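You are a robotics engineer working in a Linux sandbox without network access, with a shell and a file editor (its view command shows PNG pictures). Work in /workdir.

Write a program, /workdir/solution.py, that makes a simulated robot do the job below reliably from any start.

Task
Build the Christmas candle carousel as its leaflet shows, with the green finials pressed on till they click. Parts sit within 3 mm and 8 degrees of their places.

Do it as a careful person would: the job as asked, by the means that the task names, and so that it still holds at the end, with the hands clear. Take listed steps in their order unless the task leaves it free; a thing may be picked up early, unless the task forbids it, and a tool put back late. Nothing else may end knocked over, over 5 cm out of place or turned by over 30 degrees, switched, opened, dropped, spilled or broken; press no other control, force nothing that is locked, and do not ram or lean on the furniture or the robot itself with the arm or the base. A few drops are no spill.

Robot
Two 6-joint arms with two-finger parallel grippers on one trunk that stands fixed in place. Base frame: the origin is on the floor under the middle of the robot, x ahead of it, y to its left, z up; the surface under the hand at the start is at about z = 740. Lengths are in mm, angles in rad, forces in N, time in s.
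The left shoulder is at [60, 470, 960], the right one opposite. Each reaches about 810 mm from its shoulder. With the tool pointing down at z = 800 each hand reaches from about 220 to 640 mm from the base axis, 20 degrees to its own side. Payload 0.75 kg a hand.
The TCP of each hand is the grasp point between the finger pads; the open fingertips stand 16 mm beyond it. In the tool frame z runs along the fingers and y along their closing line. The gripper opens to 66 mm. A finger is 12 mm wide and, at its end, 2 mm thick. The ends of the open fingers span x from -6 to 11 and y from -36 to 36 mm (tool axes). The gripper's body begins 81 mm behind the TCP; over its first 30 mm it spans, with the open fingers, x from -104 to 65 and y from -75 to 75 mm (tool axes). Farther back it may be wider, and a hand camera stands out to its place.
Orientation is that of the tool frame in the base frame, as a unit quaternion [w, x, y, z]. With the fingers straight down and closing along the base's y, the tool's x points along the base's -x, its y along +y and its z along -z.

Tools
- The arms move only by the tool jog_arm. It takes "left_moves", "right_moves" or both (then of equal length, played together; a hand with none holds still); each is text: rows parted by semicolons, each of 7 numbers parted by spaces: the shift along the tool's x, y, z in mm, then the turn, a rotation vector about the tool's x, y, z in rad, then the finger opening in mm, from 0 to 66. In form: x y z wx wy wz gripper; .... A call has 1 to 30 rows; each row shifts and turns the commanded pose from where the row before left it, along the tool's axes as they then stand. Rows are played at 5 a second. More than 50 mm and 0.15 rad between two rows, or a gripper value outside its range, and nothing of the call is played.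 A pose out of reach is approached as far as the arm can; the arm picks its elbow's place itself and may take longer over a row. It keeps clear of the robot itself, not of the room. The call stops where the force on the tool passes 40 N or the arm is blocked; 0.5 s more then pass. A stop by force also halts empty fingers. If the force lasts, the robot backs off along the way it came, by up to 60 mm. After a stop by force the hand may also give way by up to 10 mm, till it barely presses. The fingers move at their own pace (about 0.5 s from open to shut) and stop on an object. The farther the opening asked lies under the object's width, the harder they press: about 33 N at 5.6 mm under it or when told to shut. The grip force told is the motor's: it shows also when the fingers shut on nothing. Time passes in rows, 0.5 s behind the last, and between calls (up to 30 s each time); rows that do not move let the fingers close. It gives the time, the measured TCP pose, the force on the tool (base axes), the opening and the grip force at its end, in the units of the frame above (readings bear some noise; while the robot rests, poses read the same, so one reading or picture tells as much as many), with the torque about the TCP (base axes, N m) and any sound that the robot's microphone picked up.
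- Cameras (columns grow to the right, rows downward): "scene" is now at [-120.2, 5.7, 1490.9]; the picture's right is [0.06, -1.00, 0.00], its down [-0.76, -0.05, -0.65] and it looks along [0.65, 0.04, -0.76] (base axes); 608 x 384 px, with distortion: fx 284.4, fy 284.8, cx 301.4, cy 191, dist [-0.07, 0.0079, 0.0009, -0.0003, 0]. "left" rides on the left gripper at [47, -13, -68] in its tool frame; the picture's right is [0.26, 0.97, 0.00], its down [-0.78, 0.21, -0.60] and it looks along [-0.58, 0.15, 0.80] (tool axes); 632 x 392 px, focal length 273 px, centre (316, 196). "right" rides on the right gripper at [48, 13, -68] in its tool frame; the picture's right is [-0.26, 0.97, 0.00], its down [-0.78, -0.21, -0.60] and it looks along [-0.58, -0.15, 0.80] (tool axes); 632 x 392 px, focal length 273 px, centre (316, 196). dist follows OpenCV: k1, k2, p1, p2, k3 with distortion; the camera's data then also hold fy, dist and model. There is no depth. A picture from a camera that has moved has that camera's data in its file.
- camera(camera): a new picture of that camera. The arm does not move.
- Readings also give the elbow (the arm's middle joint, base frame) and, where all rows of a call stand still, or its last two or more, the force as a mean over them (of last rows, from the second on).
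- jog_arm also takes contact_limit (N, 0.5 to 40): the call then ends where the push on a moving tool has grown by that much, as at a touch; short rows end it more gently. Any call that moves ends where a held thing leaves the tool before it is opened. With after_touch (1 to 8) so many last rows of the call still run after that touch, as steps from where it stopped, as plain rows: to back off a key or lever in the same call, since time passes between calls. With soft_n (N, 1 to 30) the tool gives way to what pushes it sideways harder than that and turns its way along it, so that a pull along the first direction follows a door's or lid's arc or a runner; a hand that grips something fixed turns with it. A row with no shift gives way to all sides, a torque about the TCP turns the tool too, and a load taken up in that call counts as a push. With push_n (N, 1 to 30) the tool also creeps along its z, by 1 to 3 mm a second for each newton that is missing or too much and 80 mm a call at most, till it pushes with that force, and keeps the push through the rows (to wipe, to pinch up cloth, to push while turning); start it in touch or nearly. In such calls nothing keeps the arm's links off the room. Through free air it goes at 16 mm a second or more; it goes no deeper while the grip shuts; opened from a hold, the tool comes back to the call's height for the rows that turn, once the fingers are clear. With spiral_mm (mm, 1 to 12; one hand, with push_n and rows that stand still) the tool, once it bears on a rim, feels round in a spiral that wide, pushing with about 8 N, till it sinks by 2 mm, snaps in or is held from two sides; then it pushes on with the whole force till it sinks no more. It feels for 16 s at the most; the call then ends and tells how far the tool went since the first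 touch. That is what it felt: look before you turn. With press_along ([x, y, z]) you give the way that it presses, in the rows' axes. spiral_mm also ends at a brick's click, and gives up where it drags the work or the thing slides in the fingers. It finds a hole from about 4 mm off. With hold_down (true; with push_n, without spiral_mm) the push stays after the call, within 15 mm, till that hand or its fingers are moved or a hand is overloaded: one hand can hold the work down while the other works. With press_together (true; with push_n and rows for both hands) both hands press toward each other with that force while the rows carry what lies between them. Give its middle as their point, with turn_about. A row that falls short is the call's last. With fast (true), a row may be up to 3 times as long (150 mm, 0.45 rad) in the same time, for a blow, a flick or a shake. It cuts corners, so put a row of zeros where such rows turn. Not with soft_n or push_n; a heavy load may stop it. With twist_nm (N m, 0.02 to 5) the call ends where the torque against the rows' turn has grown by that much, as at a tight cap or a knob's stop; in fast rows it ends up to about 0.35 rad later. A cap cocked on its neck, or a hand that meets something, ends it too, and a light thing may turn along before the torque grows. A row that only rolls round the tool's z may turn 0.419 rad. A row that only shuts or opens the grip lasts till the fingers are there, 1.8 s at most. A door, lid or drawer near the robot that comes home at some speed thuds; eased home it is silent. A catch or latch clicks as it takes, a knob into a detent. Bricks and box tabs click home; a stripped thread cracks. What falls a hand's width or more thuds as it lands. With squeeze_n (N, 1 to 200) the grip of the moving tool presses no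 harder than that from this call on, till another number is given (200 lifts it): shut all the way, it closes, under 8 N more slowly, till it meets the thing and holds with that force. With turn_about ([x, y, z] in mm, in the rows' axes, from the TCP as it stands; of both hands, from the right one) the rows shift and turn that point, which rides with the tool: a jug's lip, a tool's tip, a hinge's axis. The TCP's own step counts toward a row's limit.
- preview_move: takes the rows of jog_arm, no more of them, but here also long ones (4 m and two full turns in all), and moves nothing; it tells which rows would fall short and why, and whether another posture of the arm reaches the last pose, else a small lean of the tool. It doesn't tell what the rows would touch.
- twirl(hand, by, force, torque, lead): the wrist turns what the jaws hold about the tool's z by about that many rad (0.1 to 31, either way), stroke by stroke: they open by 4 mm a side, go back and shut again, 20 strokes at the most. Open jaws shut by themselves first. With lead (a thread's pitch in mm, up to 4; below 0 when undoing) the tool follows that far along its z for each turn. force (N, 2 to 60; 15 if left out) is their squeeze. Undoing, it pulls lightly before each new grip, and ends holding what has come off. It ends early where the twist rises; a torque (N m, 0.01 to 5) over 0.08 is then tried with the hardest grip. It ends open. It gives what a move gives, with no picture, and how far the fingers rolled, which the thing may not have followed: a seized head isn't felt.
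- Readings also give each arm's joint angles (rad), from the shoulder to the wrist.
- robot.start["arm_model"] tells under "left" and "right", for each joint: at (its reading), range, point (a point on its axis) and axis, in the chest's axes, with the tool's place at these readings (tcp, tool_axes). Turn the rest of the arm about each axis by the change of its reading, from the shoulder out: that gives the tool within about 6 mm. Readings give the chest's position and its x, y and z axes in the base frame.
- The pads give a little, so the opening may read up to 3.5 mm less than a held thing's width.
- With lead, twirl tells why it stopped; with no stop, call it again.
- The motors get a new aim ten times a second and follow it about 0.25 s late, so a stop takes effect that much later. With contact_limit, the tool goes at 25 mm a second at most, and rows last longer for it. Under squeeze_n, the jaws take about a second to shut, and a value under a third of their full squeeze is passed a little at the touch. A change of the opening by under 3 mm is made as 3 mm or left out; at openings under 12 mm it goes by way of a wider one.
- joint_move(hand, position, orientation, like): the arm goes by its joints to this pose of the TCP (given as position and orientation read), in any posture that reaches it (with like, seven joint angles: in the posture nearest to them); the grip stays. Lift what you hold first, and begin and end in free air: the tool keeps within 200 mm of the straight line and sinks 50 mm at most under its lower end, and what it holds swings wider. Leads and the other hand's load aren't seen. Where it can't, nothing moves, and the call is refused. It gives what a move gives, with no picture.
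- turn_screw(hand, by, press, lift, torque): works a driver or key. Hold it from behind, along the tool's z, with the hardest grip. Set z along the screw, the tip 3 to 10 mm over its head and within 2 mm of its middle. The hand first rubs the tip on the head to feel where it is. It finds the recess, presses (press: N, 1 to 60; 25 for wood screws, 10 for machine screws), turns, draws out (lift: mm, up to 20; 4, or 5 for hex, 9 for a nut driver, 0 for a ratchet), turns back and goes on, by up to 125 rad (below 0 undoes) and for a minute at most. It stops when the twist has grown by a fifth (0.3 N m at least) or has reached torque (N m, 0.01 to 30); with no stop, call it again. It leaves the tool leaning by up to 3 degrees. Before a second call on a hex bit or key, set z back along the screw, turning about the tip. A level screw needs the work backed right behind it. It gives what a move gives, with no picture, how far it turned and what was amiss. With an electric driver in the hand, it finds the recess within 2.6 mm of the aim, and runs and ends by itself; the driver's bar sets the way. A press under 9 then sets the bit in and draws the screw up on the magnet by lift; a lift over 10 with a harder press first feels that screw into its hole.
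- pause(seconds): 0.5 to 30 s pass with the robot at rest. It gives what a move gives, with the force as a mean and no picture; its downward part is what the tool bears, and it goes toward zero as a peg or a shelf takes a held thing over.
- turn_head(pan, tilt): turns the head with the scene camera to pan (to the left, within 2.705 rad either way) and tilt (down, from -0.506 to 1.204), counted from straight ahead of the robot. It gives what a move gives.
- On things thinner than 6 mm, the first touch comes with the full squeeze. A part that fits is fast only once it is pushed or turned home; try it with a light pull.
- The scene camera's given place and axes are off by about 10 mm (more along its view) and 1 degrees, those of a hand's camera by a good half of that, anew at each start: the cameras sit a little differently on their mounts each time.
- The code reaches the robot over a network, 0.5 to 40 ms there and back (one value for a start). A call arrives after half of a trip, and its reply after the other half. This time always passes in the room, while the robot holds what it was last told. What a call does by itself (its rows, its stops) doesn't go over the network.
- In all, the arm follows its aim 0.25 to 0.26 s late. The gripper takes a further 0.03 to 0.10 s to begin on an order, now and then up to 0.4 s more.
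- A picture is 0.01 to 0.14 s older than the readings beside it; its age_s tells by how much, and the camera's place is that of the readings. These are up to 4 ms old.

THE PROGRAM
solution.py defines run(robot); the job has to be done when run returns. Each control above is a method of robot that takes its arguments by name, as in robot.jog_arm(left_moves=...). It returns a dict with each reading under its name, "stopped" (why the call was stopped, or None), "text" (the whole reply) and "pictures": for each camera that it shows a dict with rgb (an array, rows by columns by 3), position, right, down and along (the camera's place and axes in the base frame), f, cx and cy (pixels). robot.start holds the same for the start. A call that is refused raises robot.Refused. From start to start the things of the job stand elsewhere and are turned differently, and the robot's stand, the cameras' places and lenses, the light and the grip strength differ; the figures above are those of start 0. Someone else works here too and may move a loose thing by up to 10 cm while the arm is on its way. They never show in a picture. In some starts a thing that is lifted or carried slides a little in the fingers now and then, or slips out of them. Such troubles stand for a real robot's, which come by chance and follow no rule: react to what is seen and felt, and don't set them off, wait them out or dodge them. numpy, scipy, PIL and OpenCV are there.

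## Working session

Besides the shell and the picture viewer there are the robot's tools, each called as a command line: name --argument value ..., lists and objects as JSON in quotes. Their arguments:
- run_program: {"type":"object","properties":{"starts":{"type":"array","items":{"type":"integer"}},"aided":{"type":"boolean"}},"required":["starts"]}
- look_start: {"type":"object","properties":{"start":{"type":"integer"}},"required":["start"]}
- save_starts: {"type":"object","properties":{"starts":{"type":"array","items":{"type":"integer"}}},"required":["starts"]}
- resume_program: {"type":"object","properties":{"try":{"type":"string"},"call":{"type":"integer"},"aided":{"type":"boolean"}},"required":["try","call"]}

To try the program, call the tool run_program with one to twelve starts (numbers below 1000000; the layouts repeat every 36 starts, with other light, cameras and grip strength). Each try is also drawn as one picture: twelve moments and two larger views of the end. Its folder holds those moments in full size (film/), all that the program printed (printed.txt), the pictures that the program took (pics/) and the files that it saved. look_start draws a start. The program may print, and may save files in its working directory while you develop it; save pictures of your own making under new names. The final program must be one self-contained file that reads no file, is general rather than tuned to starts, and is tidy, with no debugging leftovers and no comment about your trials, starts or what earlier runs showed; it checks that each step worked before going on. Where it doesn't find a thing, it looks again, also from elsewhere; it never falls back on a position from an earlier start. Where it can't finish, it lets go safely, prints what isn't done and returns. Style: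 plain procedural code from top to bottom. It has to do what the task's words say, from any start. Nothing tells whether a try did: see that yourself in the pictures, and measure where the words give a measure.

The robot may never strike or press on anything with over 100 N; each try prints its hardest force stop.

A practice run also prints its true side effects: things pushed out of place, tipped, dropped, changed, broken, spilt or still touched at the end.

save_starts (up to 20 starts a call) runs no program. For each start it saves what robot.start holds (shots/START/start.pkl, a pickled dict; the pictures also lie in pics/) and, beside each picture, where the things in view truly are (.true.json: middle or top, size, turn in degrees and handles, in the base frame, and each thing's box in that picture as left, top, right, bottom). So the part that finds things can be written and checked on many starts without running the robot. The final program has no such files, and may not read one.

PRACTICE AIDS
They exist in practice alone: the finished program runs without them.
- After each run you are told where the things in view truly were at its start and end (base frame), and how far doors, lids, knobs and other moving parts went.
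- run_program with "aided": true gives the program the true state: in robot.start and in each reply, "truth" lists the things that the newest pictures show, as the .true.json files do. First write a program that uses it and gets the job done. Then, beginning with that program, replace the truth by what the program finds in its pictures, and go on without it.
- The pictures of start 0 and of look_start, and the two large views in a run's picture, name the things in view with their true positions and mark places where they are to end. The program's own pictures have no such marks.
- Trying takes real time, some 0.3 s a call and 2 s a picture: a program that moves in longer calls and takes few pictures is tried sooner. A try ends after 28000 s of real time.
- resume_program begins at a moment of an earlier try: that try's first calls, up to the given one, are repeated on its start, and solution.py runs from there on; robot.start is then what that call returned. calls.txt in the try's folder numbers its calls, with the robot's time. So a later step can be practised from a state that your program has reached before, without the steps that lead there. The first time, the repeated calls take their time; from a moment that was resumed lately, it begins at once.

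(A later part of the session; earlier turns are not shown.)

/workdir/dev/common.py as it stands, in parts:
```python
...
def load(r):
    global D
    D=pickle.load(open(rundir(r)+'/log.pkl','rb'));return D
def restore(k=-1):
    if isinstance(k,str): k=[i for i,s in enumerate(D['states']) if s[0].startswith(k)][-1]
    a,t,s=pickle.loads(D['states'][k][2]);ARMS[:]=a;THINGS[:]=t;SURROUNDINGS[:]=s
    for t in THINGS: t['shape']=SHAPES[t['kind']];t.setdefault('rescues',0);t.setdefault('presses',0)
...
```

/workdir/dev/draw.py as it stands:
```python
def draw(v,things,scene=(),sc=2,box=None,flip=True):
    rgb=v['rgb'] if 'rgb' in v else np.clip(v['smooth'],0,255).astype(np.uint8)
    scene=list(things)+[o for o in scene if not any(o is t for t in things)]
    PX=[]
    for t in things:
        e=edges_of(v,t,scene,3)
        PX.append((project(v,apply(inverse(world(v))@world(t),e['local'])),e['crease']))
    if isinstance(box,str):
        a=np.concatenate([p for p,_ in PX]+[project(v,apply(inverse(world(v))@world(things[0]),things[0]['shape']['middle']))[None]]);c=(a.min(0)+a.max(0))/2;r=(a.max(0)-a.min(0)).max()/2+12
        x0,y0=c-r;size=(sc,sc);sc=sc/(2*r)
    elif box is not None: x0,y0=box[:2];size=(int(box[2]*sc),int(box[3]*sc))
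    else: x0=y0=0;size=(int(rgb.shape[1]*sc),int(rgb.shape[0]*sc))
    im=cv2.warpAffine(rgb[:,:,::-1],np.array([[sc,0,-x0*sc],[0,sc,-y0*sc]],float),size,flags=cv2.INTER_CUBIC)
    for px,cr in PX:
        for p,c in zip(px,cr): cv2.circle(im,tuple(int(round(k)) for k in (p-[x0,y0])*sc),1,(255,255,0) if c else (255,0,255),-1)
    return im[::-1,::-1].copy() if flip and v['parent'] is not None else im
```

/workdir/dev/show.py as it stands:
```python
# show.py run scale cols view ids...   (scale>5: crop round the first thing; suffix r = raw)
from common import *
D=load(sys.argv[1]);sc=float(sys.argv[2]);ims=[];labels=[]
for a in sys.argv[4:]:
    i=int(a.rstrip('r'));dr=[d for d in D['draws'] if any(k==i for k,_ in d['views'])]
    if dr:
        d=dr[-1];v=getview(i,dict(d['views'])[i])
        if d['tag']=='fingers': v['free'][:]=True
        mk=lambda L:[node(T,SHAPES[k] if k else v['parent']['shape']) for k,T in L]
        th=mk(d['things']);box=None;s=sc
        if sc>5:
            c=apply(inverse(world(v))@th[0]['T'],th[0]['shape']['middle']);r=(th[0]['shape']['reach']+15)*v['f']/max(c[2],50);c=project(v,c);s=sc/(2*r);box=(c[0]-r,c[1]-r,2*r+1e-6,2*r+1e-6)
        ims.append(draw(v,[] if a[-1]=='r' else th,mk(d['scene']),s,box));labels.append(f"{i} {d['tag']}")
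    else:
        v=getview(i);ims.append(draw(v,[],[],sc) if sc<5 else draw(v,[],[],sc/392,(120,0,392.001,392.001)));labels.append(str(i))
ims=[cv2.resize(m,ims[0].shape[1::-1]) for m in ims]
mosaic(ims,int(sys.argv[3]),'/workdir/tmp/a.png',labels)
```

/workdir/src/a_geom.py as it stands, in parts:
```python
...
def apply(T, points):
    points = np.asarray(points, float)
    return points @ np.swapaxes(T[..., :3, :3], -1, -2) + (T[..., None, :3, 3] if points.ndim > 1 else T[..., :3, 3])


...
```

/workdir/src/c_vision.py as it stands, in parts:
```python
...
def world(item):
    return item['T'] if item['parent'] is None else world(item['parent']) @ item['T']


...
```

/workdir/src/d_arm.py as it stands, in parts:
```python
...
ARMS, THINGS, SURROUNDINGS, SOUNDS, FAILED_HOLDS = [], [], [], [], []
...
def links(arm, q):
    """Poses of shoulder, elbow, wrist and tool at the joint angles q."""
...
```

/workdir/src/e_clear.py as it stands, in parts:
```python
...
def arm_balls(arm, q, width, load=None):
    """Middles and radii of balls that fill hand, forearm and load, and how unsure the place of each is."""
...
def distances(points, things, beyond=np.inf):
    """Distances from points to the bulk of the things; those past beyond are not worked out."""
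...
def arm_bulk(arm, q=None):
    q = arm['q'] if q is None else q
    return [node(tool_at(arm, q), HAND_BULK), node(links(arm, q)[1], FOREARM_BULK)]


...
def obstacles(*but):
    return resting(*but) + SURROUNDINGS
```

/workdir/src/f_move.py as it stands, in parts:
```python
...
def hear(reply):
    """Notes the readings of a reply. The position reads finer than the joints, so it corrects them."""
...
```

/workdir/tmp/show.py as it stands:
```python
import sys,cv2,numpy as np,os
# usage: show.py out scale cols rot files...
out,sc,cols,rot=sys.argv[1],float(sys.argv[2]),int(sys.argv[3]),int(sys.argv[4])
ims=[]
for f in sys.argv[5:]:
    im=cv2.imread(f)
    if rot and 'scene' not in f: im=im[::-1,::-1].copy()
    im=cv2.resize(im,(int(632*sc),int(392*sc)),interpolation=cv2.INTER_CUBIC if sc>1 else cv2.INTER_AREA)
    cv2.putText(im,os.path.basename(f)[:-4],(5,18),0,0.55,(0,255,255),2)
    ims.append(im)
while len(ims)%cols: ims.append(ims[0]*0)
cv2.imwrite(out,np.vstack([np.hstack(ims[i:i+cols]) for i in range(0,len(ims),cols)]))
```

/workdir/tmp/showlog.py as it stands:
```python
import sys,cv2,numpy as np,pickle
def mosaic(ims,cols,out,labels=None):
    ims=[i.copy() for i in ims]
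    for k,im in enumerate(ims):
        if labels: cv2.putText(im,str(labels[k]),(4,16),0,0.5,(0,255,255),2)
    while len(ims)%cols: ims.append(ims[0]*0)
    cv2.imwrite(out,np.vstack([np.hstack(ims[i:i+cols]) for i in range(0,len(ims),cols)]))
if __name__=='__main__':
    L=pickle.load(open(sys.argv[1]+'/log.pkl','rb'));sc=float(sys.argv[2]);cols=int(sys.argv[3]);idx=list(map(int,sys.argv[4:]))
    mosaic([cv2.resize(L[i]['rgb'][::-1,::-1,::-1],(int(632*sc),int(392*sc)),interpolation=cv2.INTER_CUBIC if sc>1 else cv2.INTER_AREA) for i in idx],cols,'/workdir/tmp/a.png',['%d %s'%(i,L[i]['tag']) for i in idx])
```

```bash
cd /workdir && W=150 X='settle\|SAVE s\|spot\|in hand\|stock\|measure\|track\|inspect\|down\|press\|route\|explored\|REFUSED\| 0 moved' ./lg 29_199 | awk -F'[c ]' '{n=$2+0; if (n>1010 && n<=1400) print}' | grep '^\[c' | head -50; cd dev; export OMP_NUM_THREADS=1; python3 show.py 29_199 0.8 3 81 82 95 98 99 96;  python3 -c "
from common import *
D=load('29_199')
for i in list(range(323,334)):
    n,k,r=D['moves'][i]
    if r and 'right_gripper_width' in r: print(i+1,n,r['left_gripper_width'],r['left_position'],r['left_contact_force'],r.get('heard'))
"
```

```text
[c1017 v251] examine pillar [487.02 163.88 765.79] 89.76 0.83 moved [20.28 -5.46 -75.04]
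[c1017 v251] plan pillar total [inf] direct [inf] pick [inf] seat [0.08 0.08]
[c1017 v251] rescue pillar [487. 164. 766.] [inf 4.72 3.47 1.13 inf 1.12 inf]
[c1017 v251] hold lump left at [505. 153. 767.] lean 0 grasp 58 alpha 0 bent 1 open 42.00 cost 0.67
[c1017 v251] hold lump left at [412. 180. 768.] lean 0 grasp 58 alpha 0 bent 1 open 42.00 cost 0.45
[c1022 v252] approach pillar 0.84 [0.59 0.1 -0.35 -0. 0. -0.]
[c1025 v253] approach pillar 0.77 [0.79 0.07 -0.39 -0. 0. -0.]
[c1028 v253] gripped 14.70 42.00 [-48.23 39.86 14.36]
[c1043 v255] examine pillar [395.7 193.05 765.03] 89.97 0.87 moved [4.18 11.53 -0.92]
[c1043 v255] plan pillar total [3.99] direct [3.99] pick [2.26] seat [0.08 0.08]
[c1043 v255] hold pillar left at [463. 142. 765.] lean 90 grasp 25 alpha 75 bent 1 open 32.60 cost 2.26
[c1043 v255] hold pillar left at [379. -22. 760.] lean 0 grasp 25 alpha 75 bent -1 open 32.60 cost 1.29
[c1048 v256] approach pillar 0.84 [-0.13 -0.21 -0.22 -0. 0.01 0.]
[c1053 v257] approach pillar 0.82 [-0.67 -0.23 -0.25 -0. 0.01 -0.]
[c1056 v257] gripped 15.70 16.60 [78.13 0.65 30.7]
[c1091 v269] RESULT pillar True 0.78 [-0.28 -0.37 -0.17 -0. -0. 0.]
[c1099 v271] examine cross [372.95 -332.38 767.85] 0.15 0.92 moved [0.13 0.33 -0.7]
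[c1099 v271] plan cross total [1.11] direct [1.11] pick [0.06] seat [0.31 0.19]
[c1099 v271] hold cross right at [373. -332. 757.] lean 0 grasp 8 alpha 15 bent 1 open 41.00 cost 0.29
[c1099 v271] hold cross right at [449. -44. 871.] lean 0 grasp 8 alpha 15 bent 1 open 41.00 cost 0.19
[c1103 v272] approach cross 0.87 [0.08 -0.28 0.07 -0. -0. -0.]
[c1107 v273] approach cross 0.86 [0.09 -0.11 0.13 0. 0. -0.]
[c1110 v273] gripped 23.10 25.00 [6.7 1.79 27.3]
[c1135 v285] RESULT cross True 0.80 [-0.23 -0.12 0.87 -0. 0. -0.]
[c1136 v285] plan finial total [inf 3.45 inf inf] direct [inf 3.45 inf inf] pick [inf 1.25 inf inf] seat [1.06 0.42]
[c1136 v285] hold finial left at [441. 96. 767.] lean 97 grasp 2 alpha 45 bent -1 open 32.60 cost 1.94
[c1136 v285] hold finial left at [519. -67. 880.] lean 0 grasp 2 alpha 45 bent 1 open 32.60 cost 1.06
[c1141 v286] approach finial 0.73 [0.02 -0.72 0.24 0.01 -0. 0.]
[c1146 v287] approach finial 0.68 [-0.05 -0.47 0.51 0.02 -0. 0.]
[c1149 v287] gripped 15.40 16.60 [-3.57 0.99 14.6]
[c1178 v295] RESULT finial True 0.81 [-0.81 1.03 1.36 0. -0.03 -0.]
[c1179 v295] hold knob right at [519. -68. 880.] lean 1 grasp 0 alpha 74 bent 1 open 16.00 cost 0.35
[c1179 v295] hold knob right at [519. -68. 880.] lean 1 grasp 0 alpha 74 bent 1 open 16.00 cost 0.35
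[c1191 v295] HEARD snap
[c1192 v295] plan finial total [inf inf inf] direct [inf inf inf] pick [inf inf inf] seat [0.7 0.17]
[c1192 v295] rescue finial [549. 312. 753.] [inf 5.49 inf 1.38 inf 1.38 inf]
[c1192 v295] hold lump left at [548. 312. 754.] lean 0 grasp 58 alpha 0 bent 1 open 42.00 cost 0.99
[c1192 v295] hold lump left at [412. 252. 773.] lean 0 grasp 58 alpha 0 bent 1 open 42.00 cost 0.39
[c1197 v296] approach finial 0.26 [-1.3 -0.36 -1.65 0. -0. -0.]
[c1198 v296] TROUBLE the finial is not where it was
[c1222 v302] examine finial [304.04 353.76 747.28] 94.85 0.89 moved [-2.39 1.81 -1.05]
[c1222 v302] plan finial total [inf inf 4.75] direct [inf inf 4.75] pick [inf inf 1.67] seat [0.7 0.17]
[c1222 v302] hold finial left at [312. 359. 748.] lean 95 grasp 26 alpha 68 bent 1 open 32.60 cost 2.02
[c1222 v302] hold finial left at [426. -114. 880.] lean 0 grasp 26 alpha 68 bent 1 open 32.60 cost 1.73
[c1227 v303] approach finial 0.83 [-0.02 0.05 0.59 0. 0. 0.]
[c1232 v304] approach finial 0.82 [-0.6 0.08 0.92 0. 0. 0.]
[c1236 v304] gripped 15.40 16.60 [-4.8 0.85 14.28]
[c1256 v312] RESULT finial True 0.86 [0.36 0.49 1.37 0. -0.01 -0.]
[c1257 v312] hold knob right at [426. -115. 880.] lean 0 grasp 0 alpha 74 bent 1 open 16.00 cost 0.33
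[c1257 v312] hold knob right at [426. -115. 880.] lean 0 grasp 0 alpha 74 bent 1 open 16.00 cost 0.33
324 jog_arm 52.8 [580.2, 102.3, 794.5] [-16.2, 16.5, 5.8] None
325 jog_arm 52.8 [580.3, 102.3, 794.5] [-12.7, 14.7, 4.5] None
326 jog_arm 52.8 [581.0, 101.9, 795.8] [-15.0, 19.0, 4.2] None
327 jog_arm 11.9 [581.5, 102.8, 796.6] [-16.9, 19.8, 5.5] None
328 jog_arm 11.9 [580.5, 102.6, 824.4] [9.9, -8.6, -8.3] None
329 jog_arm 11.9 [549.0, 120.9, 835.7] [15.9, -18.1, -7.0] None
330 jog_arm 11.9 [517.8, 142.8, 844.8] [13.0, -14.3, -6.6] None
331 joint_move 11.9 [510.8, 149.4, 1006.9] [11.1, -12.7, -0.3] None
332 joint_move 11.9 [412.0, 197.0, 970.9] [-11.9, 16.3, -3.0] None
333 joint_move 11.9 [413.3, 196.3, 843.6] [2.4, -4.2, 3.8] None
334 jog_arm 11.9 [413.2, 197.0, 813.8] [-1.2, 0.3, 5.7] None
```

View /workdir/tmp/a.png

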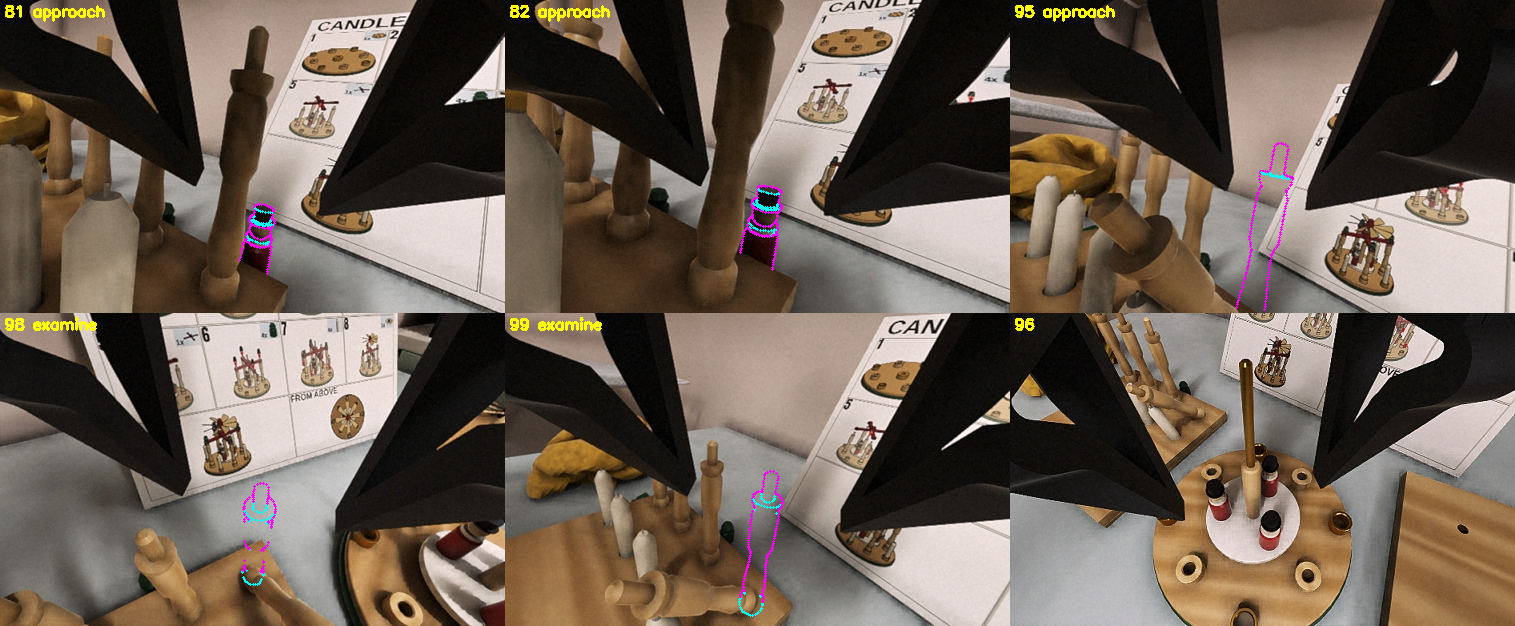

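```bash
cd /workdir && sed -n 30,90p src/g_look.py; cd dev; export OMP_NUM_THREADS=1; cat > t_stop.py <<'E'
from common import *
for r in sys.argv[1:]:
  D=load(r)
  for i,(n,k,rep) in enumerate(D['moves']):
    if rep and rep.get('stopped') and n=='joint_move' and 'force' in rep['stopped']:
        h=k['hand'];prev=[m for m in D['moves'][:i] if m[2] and h+'_position' in m[2]][-1][2]
        print(r,i+1,rep['stopped'][:75]);print('  from',prev[h+'_position'],prev[h+'_joint angles'],'elbow',prev[h+'_elbow']);print('  to  ',np.round(k['position']),np.round(k['like'],2));print('  at  ',rep[h+'_position'],rep[h+'_joint angles'],'elbow',rep[h+'_elbow'],'F',rep[h+'_contact_force'])
E
python3 t_stop.py 29_199 29_195
```

```text
    tool = node(tool_at(arm, arm['q']), finger_shape(arm['width']))
    rgb = picture['rgb'] / arm['tint']
    view = make_view(rgb, picture['f'], (picture['cx'] - 0.5, picture['cy'] - 0.5), arm['mount'], tool)
    if arm['held'] is not None:
        arm['held']['parent'] = tool
    if masked:
        view['free'] &= ~covered_by(view, [dict(tool, shape=finger_shape(arm['width'], 0.9))], 3)
    dbg_view(view, rgb, arm)
    return view


def outlooks(arm, target, ranges, banks=(0,)):
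    """Places of the hand's camera that have the target in the free middle of the picture, with joints and ranges."""
    eye = arm['mount'][:3, 3]
    spin, tilt, bank, distance, bent = grid(around(24), np.arange(-0.52, 0.95, 0.17), banks, ranges, (1, -1)).T
    poses = (shift(target) @ rz(spin) @ ry(-tilt) @ rx(bank) @ POINTING_DOWN
             @ shift(-eye - np.outer(distance, unit([0, 0, 55] - eye))))
    return apply(poses, eye), joints_for(arm, poses, bent), distance


def viewpoint(arm, target, ranges, slope, azimuth=None, others=(), ignored=(), sights=None):
    """Joint readings from which the hand's camera sees the target from one of the ranges, looking down by about this
    slope and, if given, along about one of these azimuths. The others are further things to keep clear of, and the
    ignored ones do not count as hiding the sights."""
    eyes, q, distance = outlooks(arm, target, ranges)
    gaze = unit(target - eyes)
    cost = (strain(arm, q, steering=False) + 4 * (np.arcsin(-gaze[:, 2]) - slope) ** 2
            + np.abs(distance - ranges[0]) / 80 + 0.1 * np.abs(q - arm['q']).sum(1))
    if azimuth is not None:
        cost += 2 * (wrap(heading(gaze)[:, None] - np.ravel(azimuth)) ** 2).min(1)
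    few = np.argsort(cost)[:min(400, np.isfinite(cost).sum())]
    if len(few):
        things = obstacles() + list(others) + arm_bulk(other_arm(arm))
        gap = np.min([room(arm, q[few], width, things, None, 12) for width in (arm['width'], 66)], 0)
        cost = cost[few] + np.where(gap < 7, np.inf, 0.15 * (12 - gap))
        for aim in [target] if sights is None else sights:
            line = aim + np.linspace(0.08, 0.9, 32)[:, None, None] * (eyes[few] - aim)
            cost += 0.5 * (6 - distances(line, obstacles(*ignored) + list(others), 6).min(0))
        if np.isfinite(cost.min()):
            return q[few[cost.argmin()]]
    raise Trouble('the %s hand has no view of the place' % arm['name'])


def look_at(arm, target, ranges, slope, azimuth=None, **more):
    travel(arm, viewpoint(arm, target, ranges, slope, azimuth, **more))
    grip(arm, 66)
    return look(arm)


def view_of(target, ranges, slope, **more):
    """A view of the target from the free hand that gets there more easily."""
    for arm in sorted(ARMS, key=lambda arm: length(arm['shoulder'] - target)):
        if arm['held'] is None:
            with suppress(Trouble):
                park(other_arm(arm))
                return look_at(arm, target, ranges, slope, **more)
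    raise Trouble('neither hand has a view of the place')
29_199 1668 stopped (right hand): the force on the tool passed its limit at 47 N (the r
  from [252.2, -596.0, 936.8] [-0.696, -0.01, 0.0, 2.094, 0.133, 1.529, -2.882] elbow [103.1, -505.9, 1261.0]
  to   [ 234. -563.  827.] [-0.65  0.16  0.    2.35  0.18  1.1  -2.93]
  at   [237.8, -569.0, 837.4] [-0.667, 0.133, 0.0, 2.335, 0.178, 1.126, -2.957] elbow [138.0, -530.9, 1249.1] F [-4.4, 0.4, 5.6]
29_199 2250 stopped (right hand): the force on the tool passed its limit at 40 N (the r
  from [292.0, -540.3, 887.5] [-0.279, -0.192, 0.0, 2.402, -0.024, 0.932, 1.763] elbow [61.0, -469.9, 1265.9]
  to   [ 293. -541.  828.] [-0.29 -0.02  0.    2.48 -0.01  0.68  1.75]
  at   [295.4, -541.4, 836.1] [-0.288, -0.044, 0.0, 2.47, -0.01, 0.7, 1.754] elbow [104.9, -483.0, 1262.1] F [-2.5, 3.0, 3.4]
29_199 2264 stopped (right hand): the force on the tool passed its limit at 88 N (the r
  from [336.6, -529.7, 882.6] [-0.333, -0.302, 0.0, 2.663, 0.644, 0.29, -1.269] elbow [29.0, -459.0, 1263.9]
  to   [ 335. -530.  807.] [-0.34  0.05  0.    2.57  0.64  0.29 -1.26]
  at   [336.6, -531.3, 836.0] [-0.339, -0.08, 0.0, 2.604, 0.621, 0.297, -1.234] elbow [93.0, -482.1, 1263.9] F [-5.0, -1.1, 7.4]
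29_195 419 stopped (right hand): the force on the tool passed its limit at 40 N (the r
  from [329.3, 184.0, 830.4] [1.274, 1.049, 0.0, 0.826, -0.62, 0.614, 0.902] elbow [143.9, -193.0, 1057.9]
  to   [ 326.  174. 1077.] [ 1.27  0.65  0.    0.91 -0.62  0.61  0.9 ]
  at   [329.5, 186.9, 885.4] [1.276, 0.953, 0.0, 0.852, -0.607, 0.621, 0.888] elbow [140.9, -203.1, 1085.0] F [-5.2, -22.2, 1.0]
```

View /workdir/runs/029_start199/film.png

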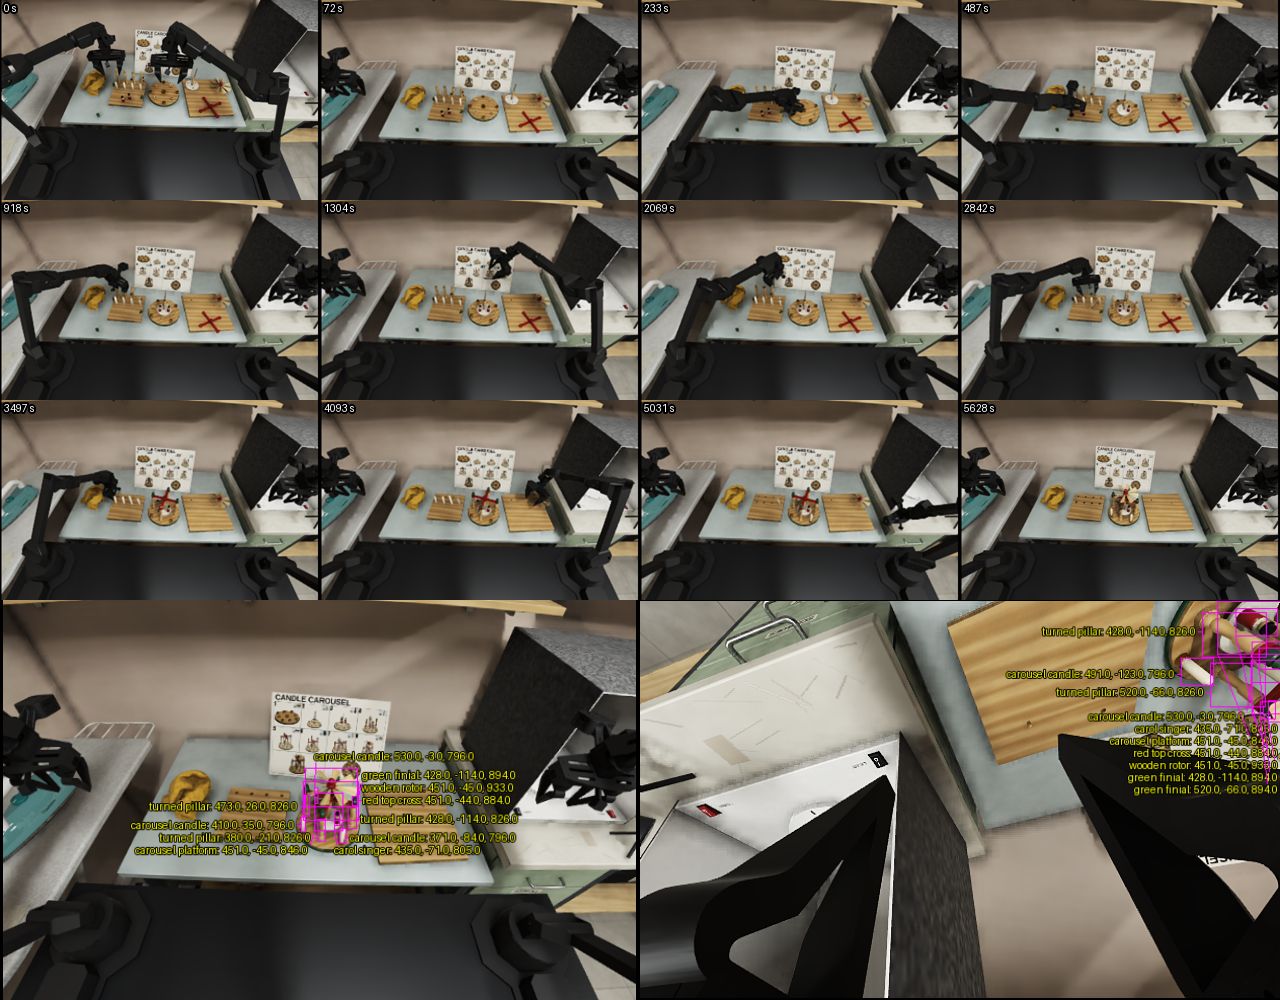

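```bash
cd /workdir && grep -n "SURROUNDINGS" src/*.py | grep -v "\[:1\]\|\[1:\]"; sed -n '/^def survey/,$p' src/i_calibrate.py; sed -n 1,40p src/i_calibrate.py;  W=150 X='settle\|SAVE s\|spot\|in hand\|stock\|track\|inspect\|press' ./lg 29_195 | awk -F'[c ]' '{n=$2+0; if (n>385 && n<=425) print}' | grep '^\[c'
```

```text
src/d_arm.py:10:ARMS, THINGS, SURROUNDINGS, SOUNDS, FAILED_HOLDS = [], [], [], [], []
src/e_clear.py:91:    return resting(*but) + SURROUNDINGS
src/h_find.py:324:        SURROUNDINGS.append(node(np.eye(4), make_shape(bulk=list(columns.values()))))
src/i_calibrate.py:5:    SURROUNDINGS[:] = [node(shift([560, 0, TABLE_TOP]), slab(400, 900, -40, 0, PALE)),
src/i_calibrate.py:7:    SURROUNDINGS.extend(node(shift(arm['shoulder']), slab(60, 60, -80, 45)) for arm in ARMS)
src/i_calibrate.py:8:    SURROUNDINGS.append(node(shift([560, 0, TABLE_TOP]), slab(130, 600, 0, 180)))
src/i_calibrate.py:114:    SURROUNDINGS[-1:] = beside_table + [back_wall] + unseen
src/i_calibrate.py:131:    del SURROUNDINGS[-2:]
src/i_calibrate.py:133:        SURROUNDINGS.pop()
src/z_main.py:93:    SURROUNDINGS.append(node(the('base')['T'], make_shape(bulk=posts(SOCKETS, 13, 0, 165) + posts([(0, 0)], 60, 0, 165))))
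src/z_main.py:95:    SURROUNDINGS.pop()
def survey(robot):
    """Calibrates the arms and finds all things."""
    ARMS[:] = [make_arm(robot, 'left', 1), make_arm(robot, 'right', -1)]
    hear(robot.pause(seconds=0.5))
    head = find_layout(robot)
    base, rack, board = the('base'), the('rack'), the('board')
    middle = shift(base['T'][:3, 3])
    back_wall = node(middle @ shift([150, 0, 0]) @ ry(0.4) @ shift([100, 0, 0]), slab(100, 900, 0, 400))
    unseen = [node(middle @ shift([0, 450, 0]), slab(320, 340, 0, 140)),
              node(middle @ shift([0, -450, 0]), slab(320, 330, 0, 180))]
    beside_table = [node(shift(board['T'][:3, 3] + [300, -425, 0]), slab(300, 200, 0, 600)),
                    node(middle @ shift([0, 860, 0]), slab(500, 200, 0, 280))]
    SURROUNDINGS[-1:] = beside_table + [back_wall] + unseen
    for arm in ARMS:
        calibrate(arm)
        park(arm)
    for item in (head, rack, board):
        item['T'] = shift(base['T'][:3, 3]) @ inverse(middle) @ item['T']
    right = [look_at(ARMS[1], heart(board) + [x, y, 0], (250, 290, 330), slope, azimuth)
             for x, y, slope, azimuth in ((0, 0, 0.85, 0), (-30, 0, 1.4, 0.5), (40, 0, 0.9, 1.3))]
    park(ARMS[1])
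    left = [look_at(ARMS[0], heart(rack) + [x, y, 0], (240, 280, 320), slope, azimuth)
            for x, y, slope, azimuth in ((0, 0, 0.8, 0), (-80, 0, 1.4, 0), (70, -70, 1.4, 0), (110, 0, 0.9, -1.4),
                                         (60, 170, 1.5, 0), (90, 190, 0.4, 0), (90, 230, 0.9, 1.2))]
    dbg_save('surveyed')
    if not (track(left, rack, 45, (-0.04, 0, 0.04)) and track(right, board, 45, (-0.04, 0, 0.04))):
        raise Trouble('the boards are not to be seen from the hands')
    fit([head], flat_things(), [(head, [20, 20, 20, 0.03, 0.03, 0.03])], backdrop(), (8, 6, 4, 3, 2))
    THINGS.append(make_thing('leaflet', shift(base['T'][:3, 3] + [185, -40, 0]) @ ry(0.56)))
    del SURROUNDINGS[-2:]
    if track([head], the('leaflet'), 140, np.arange(-0.16, 0.17, 0.04)):
        SURROUNDINGS.pop()
    stock_rack(left)
    fit(left, [rack] + every('pillar') + every('candle'), [loosely(rack, 3, 0.5, 0.002, 0.03)], backdrop(), (4, 3, 2))
    for part in every('pillar') + every('candle'):
        part['sure'] = refine(left, part) > 0.5
        dbg('stock', part['kind'], part['T'][:3, 3], support(best_views(left, part, 5), part))
    find_cloth(left + [head])
    hunt(('platform', 'cross', 'rotor'), heart(board), right)
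    with suppress(Trouble):
        hunt(('singer', 'finial'), heart(rack), left)
# ---------------------------------------------------------------- calibrating the arms

def find_layout(robot):
    """Finds the base and the boards with the head's camera."""
    SURROUNDINGS[:] = [node(shift([560, 0, TABLE_TOP]), slab(400, 900, -40, 0, PALE)),
                       node(shift([0, 0, TABLE_TOP]), slab(175, 560, 0, 160))]
    SURROUNDINGS.extend(node(shift(arm['shoulder']), slab(60, 60, -80, 45)) for arm in ARMS)
    SURROUNDINGS.append(node(shift([560, 0, TABLE_TOP]), slab(130, 600, 0, 180)))
    for arm in ARMS:
        park(arm)
    for pan, tilt in ((0, 0.85), (0.2, 0.75), (-0.2, 0.95)):
        hear(robot.turn_head(pan=pan, tilt=tilt))
        view = look_from_head(robot)
        THINGS.clear()
        for kind in ('board', 'base', 'rack'):
            unused = dict(view, free=view['free'] & ~covered_by(view, THINGS, 0))
            for score, T in guesses(unused, kind, (470, 60), (280, 640))[:1]:
                if score > 0.2:
                    THINGS.append(make_thing(kind, T))
                    fit([view], THINGS[-1:], [loosely(THINGS[-1], 10, 0.1, 0.001, 0.1)], backdrop(), (3, 3, 2))
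        if len(THINGS) == 3:
            return view
    raise Trouble('the base and the boards are not to be seen')


def find_mount(arm):
    """Finds where the camera sits on the hand from how it sees the fingers; tells whether they were clear."""
    view = look(arm, masked=False)
    tool = view['parent']
    shifts = grid(np.arange(-10, 11, 1.5), np.arange(-10, 11, 1.5), np.arange(-26, 27, 2))
    edges, colours = likeness(view, tool, [], -shifts @ world(view)[:3, :3].T)
    view['T'] = view['T'] @ shift(shifts[np.argmax(edges * colours)])
    fit([view], [tool], [(view, [5, 5, 5, 0.006, 0.006, 0.006])], reaches=(8, 6, 4, 3, 2, 2))
    dbg('mount', arm['name'], between(arm['mount'], view['T']) * [1, 1, 1, 1e3, 1e3, 1e3], tool['share'])
    dbg_draw('fingers', [view], [tool])
    if tool['share'] > 0.3:
        arm.update(mount=view['T'], tint=table_tint(view))
    return tool['share'] > 0.3


[c386 v100] measure pillar 0 0.87 base 0.91 shift [0.27 0.46 -0.77 -0. -0. -0.] off [0.27 0.46 -0.77 -0. -0. -0.] F [12. -16.8 -3.4]
[c386 v100] RESULT pillar True 0.89 [0.27 0.46 -0.77 -0. -0. -0.]
[c387 v100] plan singer total [9.94] direct [inf] pick [3.14] seat [0.88 2.87]
[c387 v100] hold singer left at [598. 220. 748.] lean 91 grasp 99 alpha 105 bent 1 open 27.20 cost 3.14
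[c387 v100] hold singer left at [412. 240. 767.] lean 92 grasp 99 alpha 105 bent 1 open 27.20 cost 2.52
[c393 v101] approach singer 0.78 [0.14 -0.18 1.13 -0. -0.01 -0.]
[c398 v102] approach singer 0.72 [0.86 -0.11 1.59 0. -0.02 -0.]
[c401 v102] gripped 12.00 11.20 [47.92 0.55 -0.31]
[c410 v104] measure singer 0 0.77 base 0.00 shift [-0.57 -0.22 -0.06 0.01 0.01 -0.] off [-27.23 1.02 -0.86 0.01 0.01 -0.] F [-10. 6.8 2.1]
[c413 v106] measure singer 0 0.75 base 0.00 shift [-0.06 -0.14 -0.07 -0. -0. 0.] off [-5.4 0.77 0.14 0. -0. 0.] F [-9.1 5.1 4.]
[c414 v106] down [0.19 0.19 -0.7] [-6.8 3.8 3.]
[c418 v108] measure singer 1 0.78 base 0.00 shift [1.87 -0.35 0.26 -0. -0.02 -0.] off [1.87 -0.35 0.26 -0. -0.02 0.] F [-1. 1.2 -7.8]
[c418 v108] RESULT singer True 0.84 [1.87 -0.35 0.26 -0. -0.02 0.]
[c419 v108] JM STOPPED stopped (right hand): the force on the tool passed its limit at 40 N (the readings are from after the stop); the commanded pose
[c419 v108] TROUBLE the right arm was stopped on its way
```

```bash
cd /workdir && W=135 X='settle\|SAVE s\|spot\|in hand\|stock\|measure\|track\|inspect\|down\|press\|route\|explored\|REFUSED\|plan \|knob' ./lg 29_199 | awk -F'[c ]' '{n=$2+0; if (n>1270 && n<=1950) print}' | grep '^\[c' | sed 's/ v[0-9]*\]//;s/bent.*open/o/;s/moved.*//' | head -90
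```

```text
[c1272 approach finial 0.46 [-1.44 -0.21 0.18 -0. -0.01 0.]
[c1275 approach finial 0.51 [-1.64 -0.33 0.3 0. -0.01 0.]
[c1278 gripped 13.60 34.00 [-0.24 0.09 28.52]
[c1292 examine finial [408.28 253.51 767.51] 0.87 0.68 
[c1292 hold finial left at [408. 253. 758.] lean 1 grasp 37 alpha 15 o 32.60 cost 0.94
[c1292 hold finial left at [471. 26. 880.] lean 0 grasp 37 alpha 15 o 32.60 cost 0.57
[c1297 approach finial 0.81 [0.17 -0.12 0.09 -0. -0. -0.]
[c1302 approach finial 0.79 [0.08 0.08 0.15 0. -0. 0.]
[c1305 gripped 15.40 16.60 [4.73 -0.19 19.27]
[c1323 RESULT finial True 0.83 [0.09 -0.34 1.01 0. -0.01 -0.]
[c1353 HEARD snap
[c1354 rescue finial [553. 314. 756.] [inf 3.4 inf 1.15 inf 1.15 3.76]
[c1354 hold lump left at [550. 319. 760.] lean 0 grasp 19 alpha 0 o 34.00 cost 0.86
[c1354 hold lump left at [412. 252. 779.] lean 0 grasp 19 alpha 0 o 34.00 cost 0.29
[c1360 approach finial 0.14 [-0.47 1.15 -0.95 -0. -0. 0.]
[c1361 TROUBLE the finial is not where it was
[c1379 examine finial [551.58 316.16 748.07] 92.63 0.70 
[c1379 rescue finial [552. 316. 748.] [inf inf inf 3.65 inf 3.63 inf]
[c1379 hold lump left at [550. 316. 748.] lean 0 grasp 22 alpha 8 o 34.00 cost 3.08
[c1379 hold lump left at [412. 144. 767.] lean 0 grasp 22 alpha 8 o 34.00 cost 0.55
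[c1385 approach finial 0.30 [-0.05 -0.26 -0.49 -0. -0. -0.]
[c1390 approach finial 0.32 [0.09 -0.16 -0.37 -0.04 0.01 -0.]
[c1396 TROUBLE the fingers did not get round the finial
[c1416 examine finial [551.79 315.99 747.65] 93.64 0.69 
[c1416 rescue finial [552. 316. 748.] [inf inf inf 5.15 inf 5.13 inf]
[c1416 hold lump left at [550. 316. 748.] lean 0 grasp 22 alpha 8 o 34.00 cost 4.58
[c1416 hold lump left at [412. 144. 767.] lean 0 grasp 22 alpha 8 o 34.00 cost 0.55
[c1422 approach finial 0.44 [-0.07 -0.42 0.01 -0.01 0.01 0.]
[c1425 approach finial 0.38 [-0.01 -0.41 -0.09 -0.03 0.02 0.]
[c1431 TROUBLE the fingers did not get round the finial
[c1451 examine finial [552.14 315.82 746.8] 91.85 0.71 
[c1451 rescue finial [552. 316. 747.] [inf inf inf 4.92 inf 4.9 inf]
[c1451 hold lump left at [550. 320. 748.] lean 0 grasp 22 alpha 8 o 34.00 cost 4.36
[c1451 hold lump left at [412. 144. 767.] lean 0 grasp 22 alpha 8 o 34.00 cost 0.54
[c1457 approach finial 0.57 [-0.26 -0.93 0.27 0. 0. 0.]
[c1460 approach finial 0.42 [-0.49 -1.04 0.23 0. 0.01 -0.]
[c1466 TROUBLE the fingers did not get round the finial
[c1486 examine finial [552.12 315.93 747.27] 89.27 0.69 
[c1486 rescue finial [552. 316. 747.] [inf inf inf 6.28 inf 6.26 inf]
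[c1486 hold lump left at [550. 316. 749.] lean 0 grasp 22 alpha 8 o 34.00 cost 5.77
[c1486 hold lump left at [412. 144. 768.] lean 0 grasp 22 alpha 8 o 34.00 cost 0.49
[c1492 approach finial 0.31 [-0.25 -1.03 -0.06 0. -0. 0.]
[c1495 approach finial 0.30 [-0.08 -0.96 0.14 -0.02 0.01 0.]
[c1501 TROUBLE the fingers did not get round the finial
[c1521 examine finial [551.62 316.02 747.75] 91.00 0.72 
[c1521 rescue finial [552. 316. 748.] [inf inf inf 5.97 inf 5.95 inf]
[c1521 hold lump left at [550. 320. 748.] lean 0 grasp 22 alpha 8 o 34.00 cost 5.42
[c1521 hold lump left at [412. 144. 767.] lean 0 grasp 22 alpha 8 o 34.00 cost 0.52
[c1527 approach finial 0.53 [-0.08 -0.45 -0.2 -0. 0.01 -0.]
[c1531 approach finial 0.39 [-0.36 -0.71 -0.14 -0.01 0.02 -0.]
[c1537 TROUBLE the fingers did not get round the finial
[c1557 examine finial [551.48 315.66 747.47] 91.96 0.67 
[c1557 rescue finial [551. 316. 747.] [inf inf inf 7.28 inf 7.25 inf]
[c1557 hold lump left at [549. 319. 748.] lean 0 grasp 22 alpha 8 o 34.00 cost 6.71
[c1557 hold lump left at [412. 144. 767.] lean 0 grasp 22 alpha 8 o 34.00 cost 0.54
[c1563 approach finial 0.34 [-0.21 -0.86 -0.72 -0.01 0. -0.]
[c1566 approach finial 0.40 [-0.22 -1.02 -0.51 -0.05 0.02 -0.]
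[c1568 gripped 23.40 34.00 [2.74 -12.05 10.27]
[c1583 examine finial [405.75 150.73 764.94] 98.47 0.78 
[c1583 hold finial left at [398. 144. 766.] lean 98 grasp 46 alpha 82 o 32.60 cost 1.31
[c1583 hold finial left at [379. -21. 880.] lean 0 grasp 46 alpha 83 o 32.60 cost 1.45
[c1588 approach finial 0.78 [-0.28 0.01 0.12 -0. 0. -0.]
[c1593 approach finial 0.78 [-0.75 0.1 0.08 -0.01 0. 0.]
[c1597 gripped 15.00 16.60 [10.52 0.51 13.31]
[c1620 RESULT finial True 0.70 [-0.26 0.23 0.78 -0.03 -0.03 0.]
[c1632 HEARD snap
[c1633 hold candle left at [505. 166. 745.] lean 0 grasp 13 alpha 38 o 30.00 cost 0.37
[c1633 hold candle left at [370. -85. 759.] lean 0 grasp 13 alpha 38 o 30.00 cost 0.32
[c1639 approach candle 0.03 [0.21 -0.29 0.09 -0. 0. 0.]
[c1640 TROUBLE the candle is not where it was
[c1659 examine candle [505.38 166.09 781.94] 0.39 0 
[c1669 examine candle [219.95 -534.26 773.04] 79.82 0 
[c1678 examine candle [334.8 -522.54 765.33] 3.12 0 
[c1685 examine candle [290.76 -537.23 765.29] 0.57 0 
[c1697 examine candle [540.78 -477.55 746.6] 90.80 0 
[c1705 examine candle [275.44 -319.5 763.48] 90.69 0 
[c1715 examine candle [250.5 -251.24 743.88] 91.62 0 
[c1725 examine candle [253.21 -100.34 746.69] 90.50 0 
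[c1739 examine candle [239.86 -195.67 765.29] 0.17 0 
[c1749 examine candle [236.96 357.67 745.95] 93.88 0 
[c1761 examine candle [221.93 398.89 745.49] 91.38 0 
[c1774 examine candle [222.87 -396.22 764.74] 0.22 0 
[c1787 examine candle [247.15 -343.45 740.05] 88.04 0 
[c1799 examine candle [247.65 141.32 743.07] 93.24 0 
[c1812 examine candle [249.23 17.71 741.32] 97.74 0 
[c1827 examine candle [517.92 181.17 782.79] 1.92 0 
[c1838 examine candle [198.92 -482.66 759.12] 92.67 0.44 
[c1838 hold candle right at [200. -520. 761.] lean 93 grasp 16 alpha 60 o 19.00 cost 1.72
[c1838 hold candle right at [490. -123. 759.] lean 0 grasp 16 alpha 60 o 30.00 cost 0.64
[c1844 approach candle 0.07 [0.07 -0.23 -2.65 0.01 0. -0.]
```

```bash
cd /workdir/dev && export OMP_NUM_THREADS=1; cat ../src/d_arm.py | sed -n 1,45p; cat > t_195.py <<'E'
from common import *
D=load('29_195');restore([i for i,s in enumerate(D['states']) if s[1]>=419][0])
rep=D['moves'][418][2];hear(rep)
for a in ARMS:
    L=links(a,a['q']);print(a['name'],a['q'],'elbow',L[1][:3,3],'wrist',apply(L[1],[0,0,345]),'tcp',L[3][:3,3],'\n',L[3][:3,:3],rep[a['name']+'_contact_force'],D['moves'][415][2][a['name']+'_contact_force'],D['moves'][415][2][a['name']+'_position'],rep[a['name']+'_position'])
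m,r,d=arm_balls(ARMS[1],ARMS[1]['q'],66)
for t in obstacles()+arm_bulk(ARMS[0]):
    g=distances(m,[t])-r;i=g.argmin()
    if g[i]<60: print(t.get('kind'),world(t)[:3,3].round(),i,len(m),m[i].round(),g[i])
E
python3 t_195.py; python3 -c "
import cv2,glob,numpy as np
ims=[cv2.resize(cv2.imread(glob.glob(f'/workdir/shots/{s}/pics/*scene.png')[0])[20:260],(380,150),interpolation=cv2.INTER_AREA) for s in range(36)]
cv2.imwrite('/workdir/tmp/a.png',np.vstack([np.hstack(ims[i:i+4]) for i in range(0,36,4)]))"
```

```text
# ---------------------------------------------------------------- the arms' geometry

UPPER_ARM, FOREARM, HAND = np.array([59.55, 0, 300]), 300.0, 199.75
LOWEST = np.array([-2.0, -1.8, 0.04, -3.05, -1.83, -3.05])
HIGHEST = np.array([2.0, 1.25, 2.85, 3.05, 2.2, 3.05])
PARKED = np.array([0.0, -0.75, 2.0, 0.0, 1.6, 0.0])
POINTING_DOWN = ry(np.pi)
GIVE = np.array([0, 5, 2.5, 15, 9.5, 0]) * 1e-6  # rad for each N mm on a joint
SWEEP = np.array([550, 550, 400, 150, 200, 80])  # about how many mm the hand moves for each rad of a joint
ARMS, THINGS, SURROUNDINGS, SOUNDS, FAILED_HOLDS = [], [], [], [], []


def make_arm(robot, name, side):
    mount = shift([48.8, -12.5 * side, -67.7]) @ rz(-0.26 * side) @ ry(-0.638) @ rz(np.pi / 2)
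    return dict(robot=robot, name=name, side=side, shoulder=np.array([60, 470.0 * side, 960]), mount=mount,
                tint=np.ones(3), footing=np.eye(4), offsets=np.zeros(6), flange=np.eye(4), trim=np.eye(4), fixes=[],
                command=None, opening=66.0, held=None)


def other_arm(arm):
    return ARMS[arm is ARMS[0]]


def links(arm, q):
    """Poses of shoulder, elbow, wrist and tool at the joint angles q."""
    q = np.moveaxis(np.asarray(q, float), -1, 0)
    shoulder = shift(arm['shoulder']) @ rz(q[0]) @ ry(q[1])
    elbow = shoulder @ shift(UPPER_ARM) @ ry(q[2])
    wrist = elbow @ rise(FOREARM) @ rz(q[3]) @ ry(q[4])
    return shoulder, elbow, wrist, wrist @ rise(HAND) @ rz(q[5])


def tool_at(arm, q):
    """Where the calibrated tool is when the joints read q."""
    return arm['trim'] @ arm['footing'] @ links(arm, q + arm['offsets'])[3] @ arm['flange']


def joints_for(arm, T, bent):
    """Joint readings that bring the tool to T with the wrist bent this way (1 or -1); the arm is straight if T is
    out of reach."""
    T = inverse(arm['trim'] @ arm['footing']) @ T @ inverse(arm['flange'])
    wrist = T[..., :3, 3] - HAND * T[..., :3, 2] - arm['shoulder']
    upper, kink = length(UPPER_ARM), np.arctan2(UPPER_ARM[0], UPPER_ARM[2])
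    bend = np.arccos(np.clip((length(wrist) ** 2 - upper ** 2 - FOREARM ** 2) / (2 * upper * FOREARM), -1, 1))
    pitch = (np.arctan2(length(wrist[..., :2]), wrist[..., 2])
left [-0.61  0.47  1.75  0.27  1.11 -2.25] elbow [ 215.38  361.12 1199.9 ] wrist [439.75 203.91 990.21] tcp [409.7 283.  826.6] 
 [[-0.07 -1.   -0.  ]
 [-0.95  0.07  0.29]
 [-0.29  0.03 -0.96]] [0.8, -0.1, 0.5] [-1.0, 1.2, -7.8] [409.8, 283.2, 826.3] [409.7, 283.0, 826.6]
right [ 1.27  0.95  0.85 -0.61  0.62  0.89] elbow [ 141.36 -203.08 1085.22] wrist [ 239.21  117.98 1005.39] tcp [329.5 186.9 885.4] 
 [[-0.49 -0.7   0.52]
 [-0.43  0.71  0.55]
 [-0.76  0.05 -0.65]] [-5.2, -22.2, 1.0] [-6.8, -22.1, 3.9] [329.3, 184.0, 830.4] [329.5, 186.9, 885.4]
None [  0.   0. 740.] 77 90 [230. 182. 930.] 46.446502685546875
None [411. 276. 821.] 1 90 [310. 227. 879.] 26.091639312744142
None [ 215.  361. 1200.] 81 90 [ 301.  163. 1022.] 39.610740661621094
```

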